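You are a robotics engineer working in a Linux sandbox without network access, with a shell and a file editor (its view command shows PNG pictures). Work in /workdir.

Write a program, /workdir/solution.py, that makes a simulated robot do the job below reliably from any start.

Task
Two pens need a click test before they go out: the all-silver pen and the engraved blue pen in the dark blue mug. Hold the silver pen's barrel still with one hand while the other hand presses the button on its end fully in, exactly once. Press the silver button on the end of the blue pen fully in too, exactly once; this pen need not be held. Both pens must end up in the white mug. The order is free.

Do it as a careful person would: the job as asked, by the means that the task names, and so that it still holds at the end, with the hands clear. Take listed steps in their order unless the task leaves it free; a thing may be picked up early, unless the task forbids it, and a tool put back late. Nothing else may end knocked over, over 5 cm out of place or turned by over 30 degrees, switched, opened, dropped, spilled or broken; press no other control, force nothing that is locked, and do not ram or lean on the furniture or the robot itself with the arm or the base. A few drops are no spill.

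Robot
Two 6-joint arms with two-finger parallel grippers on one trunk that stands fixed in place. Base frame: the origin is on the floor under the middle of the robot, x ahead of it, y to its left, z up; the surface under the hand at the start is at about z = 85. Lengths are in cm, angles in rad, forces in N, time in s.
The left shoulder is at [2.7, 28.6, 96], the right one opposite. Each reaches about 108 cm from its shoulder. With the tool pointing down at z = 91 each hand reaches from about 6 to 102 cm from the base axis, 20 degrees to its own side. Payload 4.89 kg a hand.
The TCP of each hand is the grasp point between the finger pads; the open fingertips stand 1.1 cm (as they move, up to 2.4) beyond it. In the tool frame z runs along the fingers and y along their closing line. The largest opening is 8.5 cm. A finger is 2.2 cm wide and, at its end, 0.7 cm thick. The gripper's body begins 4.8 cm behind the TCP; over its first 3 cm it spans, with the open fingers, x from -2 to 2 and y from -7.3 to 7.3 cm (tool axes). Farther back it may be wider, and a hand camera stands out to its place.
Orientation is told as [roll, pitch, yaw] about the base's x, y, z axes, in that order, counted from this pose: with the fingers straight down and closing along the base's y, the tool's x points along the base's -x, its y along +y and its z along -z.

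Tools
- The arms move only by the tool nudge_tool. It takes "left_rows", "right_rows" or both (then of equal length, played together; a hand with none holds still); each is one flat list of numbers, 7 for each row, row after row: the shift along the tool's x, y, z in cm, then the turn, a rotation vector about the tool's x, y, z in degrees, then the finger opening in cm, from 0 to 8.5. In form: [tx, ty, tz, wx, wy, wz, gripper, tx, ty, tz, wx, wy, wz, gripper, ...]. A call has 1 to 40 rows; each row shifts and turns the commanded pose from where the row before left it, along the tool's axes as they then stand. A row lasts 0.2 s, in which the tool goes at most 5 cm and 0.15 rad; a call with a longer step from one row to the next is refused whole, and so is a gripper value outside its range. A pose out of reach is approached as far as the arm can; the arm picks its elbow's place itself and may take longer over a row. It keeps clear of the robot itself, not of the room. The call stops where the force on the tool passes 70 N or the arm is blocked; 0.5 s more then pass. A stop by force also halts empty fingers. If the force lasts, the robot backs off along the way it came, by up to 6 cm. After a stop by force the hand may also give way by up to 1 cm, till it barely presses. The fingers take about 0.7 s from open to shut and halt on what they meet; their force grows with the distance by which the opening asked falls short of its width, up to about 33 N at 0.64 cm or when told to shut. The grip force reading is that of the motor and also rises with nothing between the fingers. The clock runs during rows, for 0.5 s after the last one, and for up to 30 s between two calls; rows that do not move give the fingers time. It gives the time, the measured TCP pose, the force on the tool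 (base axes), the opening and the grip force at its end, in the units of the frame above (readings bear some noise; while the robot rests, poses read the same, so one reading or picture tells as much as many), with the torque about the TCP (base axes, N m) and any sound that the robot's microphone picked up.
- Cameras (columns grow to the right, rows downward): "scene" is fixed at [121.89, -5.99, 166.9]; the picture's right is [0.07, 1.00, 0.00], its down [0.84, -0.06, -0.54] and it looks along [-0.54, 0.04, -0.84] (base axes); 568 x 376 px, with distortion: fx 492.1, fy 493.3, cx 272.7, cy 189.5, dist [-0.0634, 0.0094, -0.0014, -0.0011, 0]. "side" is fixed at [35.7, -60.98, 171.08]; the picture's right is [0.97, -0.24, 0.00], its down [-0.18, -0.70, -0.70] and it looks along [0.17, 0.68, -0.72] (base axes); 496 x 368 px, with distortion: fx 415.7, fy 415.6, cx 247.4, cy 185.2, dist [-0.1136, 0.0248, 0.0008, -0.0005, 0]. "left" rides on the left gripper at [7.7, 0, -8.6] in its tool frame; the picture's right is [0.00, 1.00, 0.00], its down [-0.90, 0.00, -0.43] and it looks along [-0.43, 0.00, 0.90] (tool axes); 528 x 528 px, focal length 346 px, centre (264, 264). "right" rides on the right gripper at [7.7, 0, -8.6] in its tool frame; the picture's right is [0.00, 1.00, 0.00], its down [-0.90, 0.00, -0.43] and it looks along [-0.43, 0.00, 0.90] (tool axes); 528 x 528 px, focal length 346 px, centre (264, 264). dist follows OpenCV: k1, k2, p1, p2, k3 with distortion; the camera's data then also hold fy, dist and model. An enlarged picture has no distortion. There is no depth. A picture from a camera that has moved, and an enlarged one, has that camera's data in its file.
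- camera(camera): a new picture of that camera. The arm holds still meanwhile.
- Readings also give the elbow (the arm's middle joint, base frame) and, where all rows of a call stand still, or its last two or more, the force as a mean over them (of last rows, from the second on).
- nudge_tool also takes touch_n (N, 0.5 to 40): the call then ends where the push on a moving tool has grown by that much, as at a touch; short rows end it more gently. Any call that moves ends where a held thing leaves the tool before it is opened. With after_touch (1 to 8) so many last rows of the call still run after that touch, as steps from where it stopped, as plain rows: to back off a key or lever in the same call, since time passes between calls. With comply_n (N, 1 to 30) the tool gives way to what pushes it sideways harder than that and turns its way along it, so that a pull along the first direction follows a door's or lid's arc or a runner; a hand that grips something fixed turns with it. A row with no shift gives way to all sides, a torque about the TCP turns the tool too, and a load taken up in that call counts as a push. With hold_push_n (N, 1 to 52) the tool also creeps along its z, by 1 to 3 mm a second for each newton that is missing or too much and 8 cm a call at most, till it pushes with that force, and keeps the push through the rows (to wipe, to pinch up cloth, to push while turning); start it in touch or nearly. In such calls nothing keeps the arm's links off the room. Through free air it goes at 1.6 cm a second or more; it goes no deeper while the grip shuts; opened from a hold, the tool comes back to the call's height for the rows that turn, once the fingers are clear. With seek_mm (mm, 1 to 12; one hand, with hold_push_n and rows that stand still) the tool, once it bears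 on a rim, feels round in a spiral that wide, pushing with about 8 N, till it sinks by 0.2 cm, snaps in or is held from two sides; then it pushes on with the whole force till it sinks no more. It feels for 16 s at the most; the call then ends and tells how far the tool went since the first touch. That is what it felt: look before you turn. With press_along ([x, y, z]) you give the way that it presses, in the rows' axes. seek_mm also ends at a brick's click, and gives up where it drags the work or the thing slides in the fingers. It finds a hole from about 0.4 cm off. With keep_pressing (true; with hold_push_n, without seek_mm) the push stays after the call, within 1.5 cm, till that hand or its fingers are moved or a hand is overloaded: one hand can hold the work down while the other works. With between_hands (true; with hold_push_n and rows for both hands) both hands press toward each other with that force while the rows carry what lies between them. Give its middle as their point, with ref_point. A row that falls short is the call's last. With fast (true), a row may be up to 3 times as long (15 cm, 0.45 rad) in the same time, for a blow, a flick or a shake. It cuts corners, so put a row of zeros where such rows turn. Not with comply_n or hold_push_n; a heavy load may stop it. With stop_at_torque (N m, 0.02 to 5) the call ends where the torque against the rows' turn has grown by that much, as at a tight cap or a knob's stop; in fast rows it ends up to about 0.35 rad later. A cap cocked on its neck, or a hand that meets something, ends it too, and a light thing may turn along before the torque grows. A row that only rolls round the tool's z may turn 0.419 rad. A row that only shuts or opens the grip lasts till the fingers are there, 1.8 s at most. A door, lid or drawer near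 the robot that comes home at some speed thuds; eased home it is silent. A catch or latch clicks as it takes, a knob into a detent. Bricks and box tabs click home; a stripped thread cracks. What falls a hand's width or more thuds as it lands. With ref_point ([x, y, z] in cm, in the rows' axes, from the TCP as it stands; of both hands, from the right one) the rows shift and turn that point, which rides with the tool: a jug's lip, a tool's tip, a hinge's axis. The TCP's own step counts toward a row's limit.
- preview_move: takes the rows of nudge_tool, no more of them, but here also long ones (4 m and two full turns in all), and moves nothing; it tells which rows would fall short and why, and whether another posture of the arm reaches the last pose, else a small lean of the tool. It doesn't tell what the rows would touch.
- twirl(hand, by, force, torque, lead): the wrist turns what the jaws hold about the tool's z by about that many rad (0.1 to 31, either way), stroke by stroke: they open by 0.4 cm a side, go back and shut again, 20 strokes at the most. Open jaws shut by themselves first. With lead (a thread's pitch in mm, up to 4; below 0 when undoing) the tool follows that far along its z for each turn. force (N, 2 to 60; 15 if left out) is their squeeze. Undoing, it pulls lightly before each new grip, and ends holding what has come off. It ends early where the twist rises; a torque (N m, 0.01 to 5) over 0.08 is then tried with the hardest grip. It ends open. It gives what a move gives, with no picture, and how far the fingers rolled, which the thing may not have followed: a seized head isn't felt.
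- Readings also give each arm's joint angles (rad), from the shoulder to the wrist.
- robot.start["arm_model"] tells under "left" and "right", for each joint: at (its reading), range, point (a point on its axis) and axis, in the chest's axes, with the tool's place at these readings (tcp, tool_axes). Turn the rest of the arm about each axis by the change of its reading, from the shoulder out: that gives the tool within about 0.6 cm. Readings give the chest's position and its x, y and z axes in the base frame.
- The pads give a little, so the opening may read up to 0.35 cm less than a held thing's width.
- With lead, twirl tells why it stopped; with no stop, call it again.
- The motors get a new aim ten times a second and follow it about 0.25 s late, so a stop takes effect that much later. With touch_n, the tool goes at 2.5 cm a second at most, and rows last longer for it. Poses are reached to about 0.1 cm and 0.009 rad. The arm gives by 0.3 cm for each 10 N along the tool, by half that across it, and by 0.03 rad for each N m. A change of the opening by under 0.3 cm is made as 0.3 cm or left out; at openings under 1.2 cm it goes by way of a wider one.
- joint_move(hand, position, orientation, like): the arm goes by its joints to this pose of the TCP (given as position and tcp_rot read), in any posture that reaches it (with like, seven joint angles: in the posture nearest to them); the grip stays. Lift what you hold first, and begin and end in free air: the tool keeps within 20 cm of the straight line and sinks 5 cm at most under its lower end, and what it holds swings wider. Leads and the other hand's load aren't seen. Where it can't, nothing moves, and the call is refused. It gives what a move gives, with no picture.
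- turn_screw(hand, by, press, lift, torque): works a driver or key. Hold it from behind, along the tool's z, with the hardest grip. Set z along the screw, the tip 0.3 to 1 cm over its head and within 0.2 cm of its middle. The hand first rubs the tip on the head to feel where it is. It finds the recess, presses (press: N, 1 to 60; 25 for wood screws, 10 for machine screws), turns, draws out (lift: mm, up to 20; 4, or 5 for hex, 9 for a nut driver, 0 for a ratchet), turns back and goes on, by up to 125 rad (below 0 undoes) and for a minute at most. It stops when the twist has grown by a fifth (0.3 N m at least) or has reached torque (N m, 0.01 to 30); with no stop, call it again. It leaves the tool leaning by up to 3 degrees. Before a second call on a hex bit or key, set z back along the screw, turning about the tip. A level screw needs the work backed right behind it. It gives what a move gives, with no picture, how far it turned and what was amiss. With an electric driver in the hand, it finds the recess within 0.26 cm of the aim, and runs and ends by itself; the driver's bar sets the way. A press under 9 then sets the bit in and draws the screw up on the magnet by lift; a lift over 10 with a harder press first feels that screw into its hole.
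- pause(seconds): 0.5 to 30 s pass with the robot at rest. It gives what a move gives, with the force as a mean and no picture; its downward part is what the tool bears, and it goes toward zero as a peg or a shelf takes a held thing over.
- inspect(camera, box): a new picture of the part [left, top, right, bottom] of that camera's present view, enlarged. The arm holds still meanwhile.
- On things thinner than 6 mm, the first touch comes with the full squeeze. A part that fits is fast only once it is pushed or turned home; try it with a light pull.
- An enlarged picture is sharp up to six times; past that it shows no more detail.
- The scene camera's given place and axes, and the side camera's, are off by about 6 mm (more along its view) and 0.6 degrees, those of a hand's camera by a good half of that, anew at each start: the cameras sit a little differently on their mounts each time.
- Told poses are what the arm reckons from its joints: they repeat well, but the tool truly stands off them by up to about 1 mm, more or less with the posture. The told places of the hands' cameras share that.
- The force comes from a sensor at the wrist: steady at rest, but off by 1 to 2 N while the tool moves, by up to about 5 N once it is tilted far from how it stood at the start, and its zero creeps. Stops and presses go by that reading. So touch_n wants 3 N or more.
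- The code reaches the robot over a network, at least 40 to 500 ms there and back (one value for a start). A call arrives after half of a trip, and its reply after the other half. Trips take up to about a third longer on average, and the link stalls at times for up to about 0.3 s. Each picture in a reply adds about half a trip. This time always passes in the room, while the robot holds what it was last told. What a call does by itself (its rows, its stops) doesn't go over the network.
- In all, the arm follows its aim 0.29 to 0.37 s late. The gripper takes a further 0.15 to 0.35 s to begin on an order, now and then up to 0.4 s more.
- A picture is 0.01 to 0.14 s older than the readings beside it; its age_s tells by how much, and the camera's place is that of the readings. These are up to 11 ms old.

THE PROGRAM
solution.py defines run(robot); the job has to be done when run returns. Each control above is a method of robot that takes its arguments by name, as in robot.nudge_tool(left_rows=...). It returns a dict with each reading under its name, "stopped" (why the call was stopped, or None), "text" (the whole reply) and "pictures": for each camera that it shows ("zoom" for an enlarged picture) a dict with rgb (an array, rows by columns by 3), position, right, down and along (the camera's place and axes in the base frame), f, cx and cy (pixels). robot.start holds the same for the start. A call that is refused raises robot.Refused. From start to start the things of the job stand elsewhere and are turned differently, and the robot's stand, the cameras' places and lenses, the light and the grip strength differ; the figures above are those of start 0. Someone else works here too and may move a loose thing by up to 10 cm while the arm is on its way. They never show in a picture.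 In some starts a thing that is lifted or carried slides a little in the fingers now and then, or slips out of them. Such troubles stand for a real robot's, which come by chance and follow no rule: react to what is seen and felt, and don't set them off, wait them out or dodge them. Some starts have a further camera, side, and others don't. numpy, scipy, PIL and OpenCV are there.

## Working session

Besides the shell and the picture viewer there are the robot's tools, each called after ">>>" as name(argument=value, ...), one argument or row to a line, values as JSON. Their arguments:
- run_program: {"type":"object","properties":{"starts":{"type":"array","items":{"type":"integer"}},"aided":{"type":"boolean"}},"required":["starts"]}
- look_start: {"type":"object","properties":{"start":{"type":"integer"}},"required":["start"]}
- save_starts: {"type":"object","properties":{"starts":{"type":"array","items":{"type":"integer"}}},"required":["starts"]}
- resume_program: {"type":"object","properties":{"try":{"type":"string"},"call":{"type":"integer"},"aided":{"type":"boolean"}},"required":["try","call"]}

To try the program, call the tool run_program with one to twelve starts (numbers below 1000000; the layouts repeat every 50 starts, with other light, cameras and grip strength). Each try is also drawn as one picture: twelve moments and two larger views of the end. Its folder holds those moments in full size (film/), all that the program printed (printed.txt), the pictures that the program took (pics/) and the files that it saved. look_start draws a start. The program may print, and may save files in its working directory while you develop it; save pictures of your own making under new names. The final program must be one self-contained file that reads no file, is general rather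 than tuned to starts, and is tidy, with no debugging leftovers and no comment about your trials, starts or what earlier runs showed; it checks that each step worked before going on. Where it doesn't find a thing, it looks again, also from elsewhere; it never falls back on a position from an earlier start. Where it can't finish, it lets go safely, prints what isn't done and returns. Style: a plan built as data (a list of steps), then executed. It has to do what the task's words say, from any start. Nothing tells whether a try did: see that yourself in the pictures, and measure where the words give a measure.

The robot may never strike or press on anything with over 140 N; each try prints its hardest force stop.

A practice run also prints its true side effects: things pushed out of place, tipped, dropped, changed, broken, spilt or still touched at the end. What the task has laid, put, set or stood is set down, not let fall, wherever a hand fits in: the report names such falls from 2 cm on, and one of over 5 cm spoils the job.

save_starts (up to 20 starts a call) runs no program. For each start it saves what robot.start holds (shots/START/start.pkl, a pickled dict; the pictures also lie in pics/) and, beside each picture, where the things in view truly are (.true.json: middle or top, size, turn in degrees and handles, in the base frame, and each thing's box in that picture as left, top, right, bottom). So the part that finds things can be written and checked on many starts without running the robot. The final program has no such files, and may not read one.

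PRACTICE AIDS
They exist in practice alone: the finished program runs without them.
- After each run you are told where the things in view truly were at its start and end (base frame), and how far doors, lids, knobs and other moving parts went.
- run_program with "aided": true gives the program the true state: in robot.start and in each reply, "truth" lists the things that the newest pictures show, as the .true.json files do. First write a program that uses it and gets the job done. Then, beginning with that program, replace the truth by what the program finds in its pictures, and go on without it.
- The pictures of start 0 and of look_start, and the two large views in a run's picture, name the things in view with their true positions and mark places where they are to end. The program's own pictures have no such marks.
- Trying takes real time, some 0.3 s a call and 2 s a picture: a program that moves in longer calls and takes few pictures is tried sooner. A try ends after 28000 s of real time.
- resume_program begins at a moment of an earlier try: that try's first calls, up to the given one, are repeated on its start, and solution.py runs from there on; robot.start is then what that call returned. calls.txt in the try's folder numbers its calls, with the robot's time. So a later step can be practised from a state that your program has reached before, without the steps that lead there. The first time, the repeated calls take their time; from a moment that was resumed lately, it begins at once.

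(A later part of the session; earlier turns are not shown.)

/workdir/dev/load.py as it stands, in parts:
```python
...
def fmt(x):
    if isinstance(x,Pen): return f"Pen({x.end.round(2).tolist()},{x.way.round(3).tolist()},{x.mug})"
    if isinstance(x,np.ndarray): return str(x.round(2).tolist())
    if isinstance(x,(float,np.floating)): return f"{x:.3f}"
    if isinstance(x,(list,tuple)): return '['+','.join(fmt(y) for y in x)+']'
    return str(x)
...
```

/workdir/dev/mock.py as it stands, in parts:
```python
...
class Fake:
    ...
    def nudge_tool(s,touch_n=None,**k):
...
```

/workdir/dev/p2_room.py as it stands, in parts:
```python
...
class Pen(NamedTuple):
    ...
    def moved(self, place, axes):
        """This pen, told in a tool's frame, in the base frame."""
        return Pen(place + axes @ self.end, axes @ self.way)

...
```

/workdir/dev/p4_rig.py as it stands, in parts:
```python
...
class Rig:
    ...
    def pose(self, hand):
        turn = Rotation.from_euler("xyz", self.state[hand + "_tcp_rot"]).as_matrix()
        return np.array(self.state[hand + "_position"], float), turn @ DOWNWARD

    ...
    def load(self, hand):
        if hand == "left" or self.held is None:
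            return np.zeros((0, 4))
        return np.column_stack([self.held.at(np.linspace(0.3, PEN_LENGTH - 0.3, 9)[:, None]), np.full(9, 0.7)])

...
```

```bash
cd /workdir/dev; cat > faults.py <<'EOF'
# self-inflicted faults for testing the recovery paths (practice only)
import dbg,json,os
from dbg import *
def install(robot,name):
    done=set()
    what,kind,*arg=name.split(':')
    _send=Rig.send;count=[0]
    def send(self,hand,rows,**o):
        j=dbg._job[0]
        if what=='drop' and 'x' not in done and hand=='right' and self.held is not None and j.in_hand==kind and np.abs(np.array(rows)[:,:6]).sum()>0:
            count[0]+=np.linalg.norm(np.array(rows)[:,:3],axis=1).sum()*0
            trig=arg[0]
            cum=count[0]+np.cumsum(np.linalg.norm(np.array(rows)[:,:3],axis=1))
            cut=None
            if trig=='opt':
                if o.get('touch_n'): cut=0
            elif trig=='shift':
                if sys._getframe(3).f_code.co_name=='glide' and sys._getframe(4).f_code.co_name=='measure_held': cut=0
            elif cum[-1]>=float(trig): cut=int(np.argmax(cum>=float(trig)))+1
            count[0]=cum[-1]
            if cut is not None:
                done.add('x')
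                if cut: _send(self,hand,rows[:cut],**o)
                print('FAULT drop',fmt(self.held.moved(*self.pose('right'))))
                self.robot.nudge_tool(right_rows=[0,0,0,0,0,0,2.2]*4)
                return _send(self,hand,[[0]*7]*3)
        return _send(self,hand,rows,**o)
    Rig.send=send
    _loc=Job.locate
    def locate(self,k):
        pen=_loc(self,k)
        n=len([d for d in done if d[0]=='l'])
        if what=='moved' and k==kind:
            done.add(f'l{n}')
            if n==int(arg[2]):
                d=np.array([float(arg[0]),float(arg[1]),0]);pen=self.seen[k]=pen._replace(end=pen.end+d)
                if pen.mug: self.room.mugs[pen.mug]=self.room.mugs[pen.mug]+d
                print('FAULT moved')
        return pen
    Job.locate=locate
    _close=Job.close_on
    def close_on(self,k,pen):
        _close(self,k,pen)
        if what=='white':
            d=np.array([float(arg[0]),float(arg[1]),0]);self.room.mugs['white']=self.room.mugs['white']+d
            if self.counted_at is not None:
                self.counted_at=self.counted_at+d;self.seen['blue']=self.seen['blue']._replace(end=self.seen['blue'].end+d)
            print('FAULT white')
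    Job.close_on=close_on
    _pick=Job.pick
    def pick(self,k,pen):
        _pick(self,k,pen)
        if what=='slid':
            h=self.rig.held;R=Rotation.from_rotvec([0,float(arg[0]),0]).as_matrix()
            self.rig.held=Pen(PINCH+R@(h.end-PINCH)+float(arg[1])*(R@h.way),R@h.way);print('FAULT slid')
    Job.pick=pick
def main(robot):
    F=json.load(open('/workdir/dev/faults.json'));name=F.pop(0);json.dump(F,open('/workdir/dev/faults.json','w'))
    print(name,end=' ');install(robot,name);dbg.main(robot)
EOF
echo '["drop:blue:12","drop:blue:35","drop:blue:opt","drop:silver:6","drop:silver:30","drop:silver:shift"]' > faults.json
cat > /workdir/solution.py <<'EOF'
import sys;sys.path.insert(0,'/workdir/dev')
import faults
def run(robot): faults.main(robot)
EOF
```

```text
(no output)
```

>>> run_program(
  starts=[35,36,37,38,39,0],
  aided=true,
)

```text
start 35: the program ran to its end; ended at 830 s after 314 calls; force stops 0; side effects: none; picture: runs/019_start35/film.png
truly, at the start (base frame, cm): blank ballpoint pen middle [88.7, -18.1, 85.7], turned 90.0 degrees; mug middle [51.5, -23.1, 89.7], turned 78.0 degrees; engraved ballpoint pen middle [100.1, -0.7, 91.1], turned 31.0 degrees; narrow hinged door middle [67.9, -54.9, 132.1], turned to 125.0 degrees (shut 0.0, open 127.0)
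truly, at the end (base frame, cm): blank ballpoint pen middle [88.7, -18.1, 85.7], turned 90.0 degrees; mug middle [51.5, -23.1, 89.7], turned 78.0 degrees; engraved ballpoint pen middle [99.3, -5.8, 85.4], turned -146.0 degrees; narrow hinged door middle [67.9, -54.9, 132.1], turned to 125.0 degrees (shut 0.0, open 127.0)
truly, parts that move: narrow hinged door turns from 0 (shut) to 127 (open) degrees: 125 at the start, 125 to 125 on the way, 125 at the end; side hatch slides from 0 (shut) to 289 (open) mm: 289 at the start, 289 to 289 on the way, 289 at the end; pen button slides from 0 (shut) to 5 (open) mm: -0 at the start, -0 to 5 on the way, -0 at the end; emergency stop slides from 0 (shut) to 8 (open) mm: 0 at the start, 0 to 0 on the way, 0 at the end; start button slides from 0 (shut) to 5 (open) mm: -0 at the start, -0 to -0 on the way, -0 at the end; reset button slides from 0 (shut) to 5 (open) mm: -0 at the start, -0 to -0 on the way, -0 at the end; pen case lid turns from 0 (shut) to 100 (open) degrees: -0 at the start, -0 to -0 on the way, -0 at the end
drop:blue:35 clicks 1 cpu 239 ['put the blue pen in the white mug: the pen has slipped out of the fingers', 'put the blue pen in the white mug: the blue pen is not to be seen', 'put the blue pen in the white mug: the blue pen is not to be seen', 'put the blue pen in the white mug: the blue pen is not to be seen', 'put the blue pen in the white mug: the blue pen is not to be seen', 'put the blue pen in the white mug: the blue pen is not to be seen', 'Not done: put the blue pen in the white mug; click the silver pen; put the silver pen in the white mug; see that both pens stand i']

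start 36: the program ran to its end; ended at 446 s after 204 calls; force stops 0; side effects: none; picture: runs/019_start36/film.png
truly, at the start (base frame, cm): blank ballpoint pen middle [78.7, -18.2, 85.7], turned 90.0 degrees; pen button middle [71.8, -18.1, 85.5], slid to -0.0 (shut 0.0, open 0.5); mug middle [45.2, -9.9, 89.7], turned 57.0 degrees; engraved ballpoint pen middle [90.1, -0.7, 91.1], turned 31.0 degrees; narrow hinged door middle [57.9, -54.9, 132.1], turned to 125.0 degrees (shut 0.0, open 127.0)
truly, at the end (base frame, cm): blank ballpoint pen middle [43.3, -10.8, 91.0], turned -165.0 degrees; pen button middle [43.3, -7.1, 96.8], slid to -0.0 (shut 0.0, open 0.5); mug middle [45.2, -9.9, 89.7], turned 57.0 degrees; pen button middle [48.5, -12.1, 96.6], slid to -0.0 (shut 0.0, open 0.5); engraved ballpoint pen middle [44.7, -11.4, 90.9], turned 101.0 degrees; narrow hinged door middle [57.9, -54.9, 132.1], turned to 125.0 degrees (shut 0.0, open 127.0)
truly, parts that move: pen button slides from 0 (shut) to 5 (open) mm: -0 at the start, -0 to 5 on the way, -0 at the end; narrow hinged door turns from 0 (shut) to 127 (open) degrees: 125 at the start, 125 to 125 on the way, 125 at the end; side hatch slides from 0 (shut) to 289 (open) mm: 289 at the start, 289 to 289 on the way, 289 at the end; emergency stop slides from 0 (shut) to 8 (open) mm: 0 at the start, 0 to 0 on the way, 0 at the end; start button slides from 0 (shut) to 5 (open) mm: -0 at the start, -0 to -0 on the way, -0 at the end
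drop:silver:6 clicks 2 cpu 55 ['click the silver pen: the pen has slipped out of the fingers', 'Both pens stand in the white mug; 2 clicks were heard.']

start 37: the program ran to its end; ended at 483 s after 207 calls; force stops 0; side effects: none; picture: runs/019_start37/film.png
truly, at the start (base frame, cm): blank ballpoint pen middle [88.7, -13.2, 85.7], turned 90.0 degrees; mug middle [61.4, -23.2, 89.7], turned -93.0 degrees; engraved ballpoint pen middle [100.1, 4.3, 91.1], turned 31.0 degrees; narrow hinged door middle [67.9, -49.9, 132.1], turned to 125.0 degrees (shut 0.0, open 127.0)
truly, at the end (base frame, cm): blank ballpoint pen middle [60.3, -20.0, 91.2], turned -26.0 degrees; pen button middle [62.6, -17.2, 97.0], slid to -0.0 (shut 0.0, open 0.5); mug middle [61.4, -23.2, 89.7], turned -93.0 degrees; pen button middle [63.6, -17.5, 96.6], slid to -0.0 (shut 0.0, open 0.5); engraved ballpoint pen middle [61.8, -21.0, 90.9], turned -41.0 degrees; narrow hinged door middle [67.9, -49.9, 132.1], turned to 125.0 degrees (shut 0.0, open 127.0)
truly, parts that move: narrow hinged door turns from 0 (shut) to 127 (open) degrees: 125 at the start, 125 to 125 on the way, 125 at the end; side hatch slides from 0 (shut) to 289 (open) mm: 289 at the start, 289 to 289 on the way, 289 at the end; pen button slides from 0 (shut) to 5 (open) mm: -0 at the start, -0 to 5 on the way, -0 at the end; emergency stop slides from 0 (shut) to 8 (open) mm: 0 at the start, 0 to 0 on the way, 0 at the end; start button slides from 0 (shut) to 5 (open) mm: -0 at the start, -0 to -0 on the way, -0 at the end; reset button slides from 0 (shut) to 5 (open) mm: -0 at the start, -0 to -0 on the way, -0 at the end
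drop:blue:12 clicks 2 cpu 60 ['put the blue pen in the white mug: the pen has slipped out of the fingers', 'Both pens stand in the white mug; 2 clicks were heard.']

start 38: the program ran to its end; ended at 456 s after 205 calls; force stops 0; side effects: none; picture: runs/019_start38/film.png
truly, at the start (base frame, cm): blank ballpoint pen middle [78.7, -18.2, 85.7], turned 90.0 degrees; mug middle [42.3, -22.1, 89.7], turned -65.0 degrees; pen button middle [92.1, -3.5, 97.0], slid to -0.0 (shut 0.0, open 0.5); engraved ballpoint pen middle [90.1, -0.7, 91.1], turned 31.0 degrees; narrow hinged door middle [57.9, -54.9, 132.1], turned to 125.0 degrees (shut 0.0, open 127.0)
truly, at the end (base frame, cm): blank ballpoint pen middle [40.5, -20.1, 91.1], turned 19.0 degrees; pen button middle [40.7, -16.2, 96.7], slid to -0.0 (shut 0.0, open 0.5); mug middle [42.3, -22.1, 89.7], turned -65.0 degrees; pen button middle [45.8, -21.6, 96.6], slid to -0.0 (shut 0.0, open 0.5); engraved ballpoint pen middle [41.9, -20.3, 91.1], turned 29.0 degrees; narrow hinged door middle [57.9, -54.9, 132.1], turned to 125.0 degrees (shut 0.0, open 127.0)
truly, parts that move: pen button slides from 0 (shut) to 5 (open) mm: -0 at the start, -0 to 5 on the way, -0 at the end; narrow hinged door turns from 0 (shut) to 127 (open) degrees: 125 at the start, 125 to 125 on the way, 125 at the end; side hatch slides from 0 (shut) to 289 (open) mm: 289 at the start, 289 to 289 on the way, 289 at the end; emergency stop slides from 0 (shut) to 8 (open) mm: 0 at the start, 0 to 0 on the way, 0 at the end; start button slides from 0 (shut) to 5 (open) mm: -0 at the start, -0 to -0 on the way, -0 at the end
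drop:silver:shift clicks 2 cpu 55 ['click the silver pen: the pen has slipped out of the fingers', 'Both pens stand in the white mug; 2 clicks were heard.']

start 39: the program ran to its end; ended at 498 s after 237 calls; force stops 0; side effects: none; picture: runs/019_start39/film.png
truly, at the start (base frame, cm): blank ballpoint pen middle [88.7, -18.2, 85.7], turned 90.0 degrees; mug middle [47.5, -30.5, 89.7], turned -47.0 degrees; engraved ballpoint pen middle [100.1, -0.7, 91.1], turned 31.0 degrees; narrow hinged door middle [67.9, -54.9, 132.1], turned to 125.0 degrees (shut 0.0, open 127.0)
truly, at the end (base frame, cm): blank ballpoint pen middle [47.1, -28.5, 91.1], turned 47.0 degrees; pen button middle [45.8, -24.9, 96.8], slid to -0.0 (shut 0.0, open 0.5); mug middle [47.5, -30.5, 89.7], turned -47.0 degrees; pen button middle [44.8, -25.1, 96.7], slid to -0.0 (shut 0.0, open 0.5); engraved ballpoint pen middle [45.5, -28.8, 91.0], turned -143.0 degrees; narrow hinged door middle [67.9, -54.9, 132.1], turned to 125.0 degrees (shut 0.0, open 127.0)
truly, parts that move: narrow hinged door turns from 0 (shut) to 127 (open) degrees: 125 at the start, 125 to 125 on the way, 125 at the end; side hatch slides from 0 (shut) to 289 (open) mm: 289 at the start, 289 to 289 on the way, 289 at the end; pen button slides from 0 (shut) to 5 (open) mm: -0 at the start, -0 to 5 on the way, -0 at the end; start button slides from 0 (shut) to 5 (open) mm: -0 at the start, -0 to -0 on the way, -0 at the end
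drop:blue:opt clicks 2 cpu 82 ['put the blue pen in the white mug: the pen has slipped out of the fingers', 'Both pens stand in the white mug; 2 clicks were heard.']

start 0: the program ran to its end; ended at 460 s after 225 calls; force stops 0; side effects: none; picture: runs/019_start0/film.png
truly, at the start (base frame, cm): blank ballpoint pen middle [83.7, -13.1, 85.7], turned 90.0 degrees; mug middle [42.2, 0.7, 89.7], turned -175.0 degrees; pen button middle [97.1, 1.6, 97.0], slid to -0.0 (shut 0.0, open 0.5); engraved ballpoint pen middle [95.1, 4.3, 91.1], turned 31.0 degrees; narrow hinged door middle [62.9, -49.9, 132.1], turned to 125.0 degrees (shut 0.0, open 127.0)
truly, at the end (base frame, cm): blank ballpoint pen middle [43.9, 1.2, 91.1], turned 120.0 degrees; pen button middle [45.5, 4.9, 96.6], slid to -0.0 (shut 0.0, open 0.5); mug middle [42.2, 0.7, 89.7], turned -175.0 degrees; pen button middle [46.4, 4.5, 96.6], slid to -0.0 (shut 0.0, open 0.5); engraved ballpoint pen middle [44.9, 0.8, 91.1], turned 127.0 degrees; narrow hinged door middle [62.9, -49.9, 132.1], turned to 125.0 degrees (shut 0.0, open 127.0)
truly, parts that move: pen button slides from 0 (shut) to 5 (open) mm: -0 at the start, -0 to 5 on the way, -0 at the end; narrow hinged door turns from 0 (shut) to 127 (open) degrees: 125 at the start, 125 to 125 on the way, 125 at the end; side hatch slides from 0 (shut) to 289 (open) mm: 289 at the start, 289 to 289 on the way, 289 at the end; emergency stop slides from 0 (shut) to 8 (open) mm: 0 at the start, 0 to 0 on the way, 0 at the end; start button slides from 0 (shut) to 5 (open) mm: -0 at the start, -0 to -0 on the way, -0 at the end; reset button slides from 0 (shut) to 5 (open) mm: -0 at the start, -0 to -0 on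 the way, -0 at the end
drop:silver:30 clicks 2 cpu 62 ['click the silver pen: the pen has slipped out of the fingers', 'put the silver pen in the white mug: no clear pose for the right arm', 'Both pens stand in the white mug; 2 clicks were heard.']
```

```bash
cd /workdir; ls; ls dev; wc -l dev/p*.py; cat solution.py; ls runs | tail -20
```

```text
dev
dev_bak1
dev_bak2
pics
runs
shots
solution.py
start0
summ.py
v
__pycache__
aid.py
dbg.py
drv.py
ev.py
faults.json
faults.py
geo.py
kin.py
load.py
m1.py
m2.py
m3.py
m4.py
mock.py
mont.py
o1.txt
o2.txt
p0_head.py
p1_kin.py
p2_room.py
p3_view.py
p4_rig.py
p5_find.py
p6_job.py
sol_dev.py
t1.py
t2.py
t3.py
t4.py
t5.py
t6.py
   13 dev/p0_head.py
  140 dev/p1_kin.py
  156 dev/p2_room.py
  165 dev/p3_view.py
  235 dev/p4_rig.py
  326 dev/p5_find.py
  516 dev/p6_job.py
 1551 total
import sys;sys.path.insert(0,'/workdir/dev')
import faults
def run(robot): faults.main(robot)
017_start23
017_start24
017_start25
017_start26
017_start28
017_start30
018_start27
018_start28
018_start29
018_start30
018_start31
018_start32
018_start33
018_start34
019_start0
019_start35
019_start36
019_start37
019_start38
019_start39
```

```bash
cd /workdir/dev; cat p0_head.py p1_kin.py p2_room.py
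```

```text
from collections import namedtuple
from contextlib import contextmanager
from copy import copy
from typing import NamedTuple

import cv2
import numpy as np
from scipy import ndimage
from scipy.optimize import least_squares
from scipy.sparse.csgraph import dijkstra
from scipy.spatial.transform import Rotation


# ---------------------------------------------------------------- geometry and arm model

UP = np.array([0.0, 0.0, 1.0])
DOWNWARD = np.diag([-1.0, 1.0, -1.0])
OTHER = {"left": "right", "right": "left"}
MIRROR = {"right": np.ones(3), "left": np.array([1.0, -1.0, 1.0])}
BASE = np.array([6.0, -42.0, 96.0])
UPPER, FORE, SIDE, LINK, TOOL = 42.5, 39.2, 13.4, 10.0, 24.2
JOINT_LOW = np.array([-1.2, -1.0, 0.22, -0.9, 0.35, -2.93])
JOINT_HIGH = np.array([1.5, 1.8, 2.65, 4.6, 2.75, 2.93])
FINGER_TIP, FINGER_HALF, FINGER_THICK = 2.4, 1.1, 0.7
WIDE = 8.5
ARM_BALLS, OWN_BALLS = 21, 15


def unit(v):
    v = np.asarray(v, float)
    return v / np.linalg.norm(v, axis=-1, keepdims=True)


def dot(a, b):
    return (np.asarray(a, float) * b).sum(-1, keepdims=True)


def apart(a, b):
    return np.linalg.norm(np.subtract(a, b), axis=-1)


def heading(turn, dip=0.0):
    """Unit vectors from compass angles and dips under the horizon, in degrees."""
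    t, d = np.broadcast_arrays(np.radians(turn), np.radians(dip))
    return np.stack([np.cos(t) * np.cos(d), np.sin(t) * np.cos(d), -np.sin(d)], axis=-1)


def compass(v):
    return np.degrees(np.arctan2(v[1], v[0]))


def aim(z, x_hint):
    """Axes (columns) with z as given and x toward the hint; for a tool, the fingers and the camera's side."""
    z = unit(z)
    x = unit(x_hint - z * dot(x_hint, z))
    return np.stack(np.broadcast_arrays(x, np.cross(z, x), z), axis=-1)


def grid(*ranges):
    return np.stack(np.meshgrid(*ranges, indexing="ij"), axis=-1).reshape(-1, len(ranges))


def rolled(axes, degrees):
    """Axes turned about their own z."""
    return axes @ Rotation.from_rotvec(np.radians(degrees)[..., None] * UP).as_matrix()


def chain(q):
    """Side axis, elbow, wrist, wrist link, TCP and tool axes of the right arm, for rows of joint angles."""
    q = np.atleast_2d(q).T[..., None]
    out = np.hstack([np.cos(q[0]), np.sin(q[0]), 0 * q[0]])
    side = np.cross(UP, out)
    pitch = q[1] + q[2]
    elbow = BASE + UPPER * (out * np.sin(q[1]) + UP * np.cos(q[1]))
    wrist = elbow + FORE * (out * np.sin(pitch) + UP * np.cos(pitch))
    link = out * np.cos(pitch - q[3]) - UP * np.sin(pitch - q[3])
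    z = side * np.cos(q[4]) - np.cross(link, side) * np.sin(q[4])
    x = -link * np.cos(q[5]) - np.cross(z, link) * np.sin(q[5])
    tcp = wrist + SIDE * side + LINK * link + TOOL * z
    return side, elbow, wrist, link, tcp, np.stack([x, np.cross(z, x), z], axis=-1)


def forward(hand, q):
    m = MIRROR[hand]
    tcp, axes = chain(q)[4:]
    return tcp * m, axes * np.outer(m, m)


def inverse(hand, places, axes):
    """Elbow-up joint angles for rows of poses; a row is NaN where the pose is out of reach."""
    m = MIRROR[hand]
    axes = np.reshape(axes, (-1, 3, 3)) * np.outer(m, m)
    x, z = axes[..., 0], axes[..., 2]
    c = np.atleast_2d(places) * m - TOOL * z - BASE
    with np.errstate(invalid="ignore", divide="ignore"):
        pan = np.arctan2(c[:, 1], c[:, 0]) - np.arcsin(SIDE / np.hypot(c[:, 0], c[:, 1]))
        out = np.column_stack([np.cos(pan), np.sin(pan), 0 * pan])
        side = np.cross(UP, out)
        link = unit(np.cross(z, side))
        wrist = c - LINK * link
        far, high = (wrist * out).sum(1), wrist[:, 2]
        bend = np.arccos((far ** 2 + high ** 2 - UPPER ** 2 - FORE ** 2) / (2 * UPPER * FORE))
        lift = np.arctan2(far, high) - np.arctan2(FORE * np.sin(bend), UPPER + FORE * np.cos(bend))
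        nod = lift + bend + np.pi / 2 - np.arctan2((link * out).sum(1), link[:, 2])
        roll = np.arctan2(-(x * np.cross(z, link)).sum(1), -(x * link).sum(1))
        q = np.column_stack([pan, lift, bend, (nod + 1.4) % (2 * np.pi) - 1.4, np.arccos((z * side).sum(1)), roll])
    q[~((q > JOINT_LOW) & (q < JOINT_HIGH)).all(1)] = np.nan
    return q


def fingertip(opening):
    return FINGER_TIP - 1.3 * (opening / WIDE) ** 2


def hand_balls(opening):
    """Balls (x, y, z, radius) that cover the wrist, camera and gripper; the last four are the fingers."""
    half = opening / 2
    balls = [(0, 0, z, 4.8) for z in (-26.5, -22, -18)] + [(0, 0, z, 4.2) for z in (-14.5, -11)]
    balls += [(0, 0, -7, 2.9), (8.3, 0, -10, 2.6), (5, 0, -11, 2.0)]
    for s in (-1, 1):
        balls += [(0, s * (3.6 + half * 0.45), -6, 2.2), (0, s * (2.0 + half * 0.8), -3, 1.8)]
    balls += [(0, s * (half + 0.4), fingertip(opening) - z, 1.1) for s in (-1, 1) for z in (3, 1.1)]
    return np.array(balls, float)


def snug_balls(opening):
    """The hand's balls with a closer fit round the fingers, to tell what they hide from a camera."""
    pads = grid((-0.7, 0, 0.7), (opening / 2 + 0.45,), fingertip(opening) - np.arange(0.4, 3.7, 0.6), (0.5,))
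    links = grid((0,), (opening / 2 + 0.9,), fingertip(opening) - np.arange(1.2, 5, 0.9), (0.8,))
    return np.vstack([hand_balls(opening)[:-4], pads, links, pads * [1, -1, 1, 1], links * [1, -1, 1, 1]])


def arm_balls(hand, q, tool_balls):
    """Centres (pose, ball, xyz) and radii of balls that cover the arm and the given balls of its tool."""
    side, elbow, wrist, link, tcp, axes = chain(q)
    m = MIRROR[hand]
    parts = [(BASE + 13.8 * side + t * (elbow - BASE), 6.4) for t in np.linspace(0.2, 1, 6)]
    parts += [(elbow + d * side, 6.6) for d in (1.5, 8, 16)]
    parts += [(elbow + 0.7 * side + t * (wrist - elbow), 4.6) for t in np.linspace(0.15, 0.9, 8)]
    parts += [(wrist + d * side, 5.0) for d in (-2, 5)] + [(wrist + SIDE * side + d * link, 5.0) for d in (-2.5, 3)]
    tool = tcp[:, None] + np.einsum("nij,bj->nbi", axes, tool_balls[:, :3] * m)
    centres = np.concatenate([np.stack([c for c, _ in parts], axis=1), tool], axis=1)
    return centres * m, np.concatenate([[r for _, r in parts], tool_balls[:, 3]])


def rows_through(places, axes, opening):
    """Rows for nudge_tool that lead through these poses, starting from the first."""
    back = np.transpose(axes[:-1], (0, 2, 1))
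    shifts = np.einsum("nij,nj->ni", back, np.diff(places, axis=0))
    turns = np.degrees(Rotation.from_matrix(back @ axes[1:]).as_rotvec())
    return np.column_stack([shifts, turns, np.full(len(shifts), opening)])


# ---------------------------------------------------------------- the room and paths through it

BENCH = 85.0
LAMP_HEIGHT = 1.9
Mug = namedtuple("Mug", "outer inner height base bottom")
MUGS = {"white": Mug(3.95, 3.57, 9.45, 3.95, 0.75), "blue": Mug(4.05, 3.65, 10.4, 3.55, 0.55)}
HANDLE = 3.9
PEN_LENGTH, PEN_RADIUS, BUTTON = 13.75, 0.5, 1.05
# Fixed parts of the laser cell as boxes (low corner, high corner), from the spot on the bench under its red lamp.
FURNITURE = np.array([
    [(-49, -69.5, -6), (60.5, 99.5, 0)],            # bench
    [(-17.5, -58.5, 0), (-13.5, 11.5, 2)],          # sill
    [(-22, 10.5, 0), (-12.5, 15.5, 120)],           # left door post
    [(-22.5, 5.5, 33), (-13.5, 11.5, 55)],          # door switch
    [(-13.5, 3.5, 0), (-1.5, 13.5, 120)],           # left corner post
    [(-1.5, 3.5, 26), (22.5, 10.5, 120)],           # side hatch
    [(15.5, 3, 0), (60.5, 13.5, 120)],              # left wall
    [(-27.5, -73.5, 0), (-20.5, -61.5, 95)],        # open door, outer part
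    [(-22.5, -69.5, 0), (-12.5, -56.5, 95)],        # open door, hinge part
    [(-13.5, -63.5, 0), (60.5, -55, 95)],           # right wall
    [(-12, -56.5, 43.5), (40.5, -6.5, 70)],         # beams and laser head
    [(-12.5, -56.5, 37), (7.5, -53.5, 60)],         # beam bracket
    [(-24.5, -35.5, 60), (-14.5, 11.5, 120)],       # raised front door
    [(-6.5, -55.5, 0), (5.5, -41.5, 8)],            # hoses
    [(6.5, -48.5, 0), (29.5, -38, 5)],              # rail
    [(-5, -18.6, 0), (-1.5, -11.3, 2.8)],           # rests on the pen fixture
    [(-4.5, -2.5, 0), (2, 2.5, 4.5)],               # lamp
    [(-23.5, 15.5, 0), (-2.5, 99.5, 4)],            # pen tray and desk things
    [(0.5, 15.5, 0), (25.5, 66.5, 36)],             # control box
    [(-7.3, -23.7, 0), (0.6, -6.4, 0.7)],           # pen fixture
    [(17.6, -24, 0), (33.5, 1.5, 2.4)],             # tooling block
], float)
PLATFORMS = FURNITURE[-2:]
MAST = np.array([[(-9, -7, 70), (9, 7, 150)], [(-10, -11, 145), (13, 11, 175)], [(-12, -56, 60), (18, 56, 81)]], float)
UNEXPLORED = np.array([[(24, -200, 0), (200, 200, BENCH + 13)], [(52, -200, 0), (200, 200, 300)]], float)


def box_gaps(points, boxes):
    d = np.abs(points[..., None, :] - boxes.mean(1)) - (boxes[:, 1] - boxes[:, 0]) / 2
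    return (np.linalg.norm(np.maximum(d, 0), axis=-1) + np.minimum(d.max(-1), 0)).min(-1)


def ball_gaps(centres, radii, others, other_radii):
    """Gap (pose, ball) from each ball to the nearest of the others."""
    return (np.linalg.norm(centres[:, :, None] - others[:, None], axis=-1) - other_radii).min(-1) - radii


def can_gaps(points, foot, radius, height):
    out = np.linalg.norm(points[..., :2] - foot[:2], axis=-1) - radius
    over = points[..., 2] - foot[2] - height
    return np.hypot(np.maximum(out, 0), np.maximum(over, 0)) + np.minimum(np.maximum(out, over), 0)


def wall_gaps(points, name, foot):
    """Distance of each point from a mug's wall."""
    outer, inner, height = MUGS[name][:3]
    out = np.abs(np.linalg.norm(points[..., :2] - foot[:2], axis=-1) - (outer + inner) / 2) - (outer - inner) / 2
    return np.hypot(np.maximum(out, 0), np.maximum(points[..., 2] - foot[2] - height, 0))


class Pen(NamedTuple):
    """The end of a pen's button, the way from there toward its tip, and the mug that it stands in."""
    end: np.ndarray
    way: np.ndarray
    mug: str = None

    def at(self, distance):
        return self.end + distance * self.way

    def moved(self, place, axes):
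        """This pen, told in a tool's frame, in the base frame."""
        return Pen(place + axes @ self.end, axes @ self.way)

    def seen_from(self, place, axes):
        return Pen((self.end - place) @ axes, self.way @ axes)

    def gaps(self, points):
        along = np.clip((points - self.end) @ self.way, 0, PEN_LENGTH)
        return np.linalg.norm(points - self.at(along[..., None]), axis=-1) - PEN_RADIUS


class Room:
    """What the arms must keep clear of: the furniture, once the cell is found, and the mugs."""

    def __init__(self):
        self.origin = None
        self.axes = np.eye(3)
        self.mugs = {}
        self.filled = {"blue"}

    def local(self, points):
        return (points - self.origin) @ self.axes

    def world(self, points):
        return np.asarray(points, float) @ self.axes.T + self.origin

    def ground(self, spots):
        """Height of what a pen would lie on at these spots (x, y)."""
        spots = ((spots - self.origin[:2]) @ self.axes[:2, :2])[:, None]
        over = ((spots > PLATFORMS[:, 0, :2]) & (spots < PLATFORMS[:, 1, :2])).all(-1)
        return BENCH + (over * PLATFORMS[:, 1, 2]).max(-1)

    def gaps(self, points, close=False):
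        """Distance of each point from the nearest obstacle; unless close, a filled mug counts with its pens."""
        gaps = box_gaps(points, MAST)
        if self.origin is None:
            return np.minimum(gaps, box_gaps(points, UNEXPLORED))
        gaps = np.minimum(gaps, box_gaps(self.local(points), FURNITURE))
        for name, foot in self.mugs.items():
            outer, _, height = MUGS[name][:3]
            pens = name in self.filled and not close
            gaps = np.minimum(gaps, can_gaps(points, foot, outer + 1.5 * pens, height + 3 * pens))
            gaps = np.minimum(gaps, can_gaps(points, foot, outer + HANDLE, height - 1.2))
        return gaps


def joint_distance(a, b):
    return np.linalg.norm((a - b) * [3, 3, 2, 1.2, 1.2, 0.6], axis=-1)


def find_route(clearance, start, goal, margin, hints):
    """Joint-space corners of a short path that keeps the margin (a lazy roadmap with these hints), or None."""
    ends = np.array([start, goal])
    at_ends = clearance(ends) - 0.3

    def spare(q):
        return clearance(q) - np.minimum(margin, (at_ends + 4 * joint_distance(q[:, None], ends)).min(1))

    def free(a, b):
        return spare(np.linspace(a, b, int(joint_distance(a, b) / 0.07) + 2)).min() >= 0

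    if free(start, goal):
        return [start, goal]
    rng = np.random.default_rng(0)
    for spread in (0.15, 0.3, 0.5):
        mix = np.clip(rng.uniform(-0.2, 1.2, (500, 1)), 0, 1)
        nodes = np.clip(start + mix * (goal - start) + rng.normal(0, spread, (500, 6)), JOINT_LOW, JOINT_HIGH)
        nodes = np.vstack([hints, nodes])
        nodes = np.vstack([ends, nodes[spare(nodes) > 0.2][:120]])
        cost = joint_distance(nodes[:, None], nodes) + 0.15
        checked = set()
        for _ in range(250):
            before = dijkstra(cost, indices=0, return_predecessors=True)[1]
            if before[1] < 0:
                break
            path = [1]
            while path[-1] != 0:
                path.append(before[path[-1]])
            for a, b in zip(path, path[1:]):
                if (a, b) not in checked and not free(nodes[a], nodes[b]):
                    cost[a, b] = cost[b, a] = 0
                    break
                checked.add((a, b))
            else:
                return list(nodes[path[::-1]])
    return None
```

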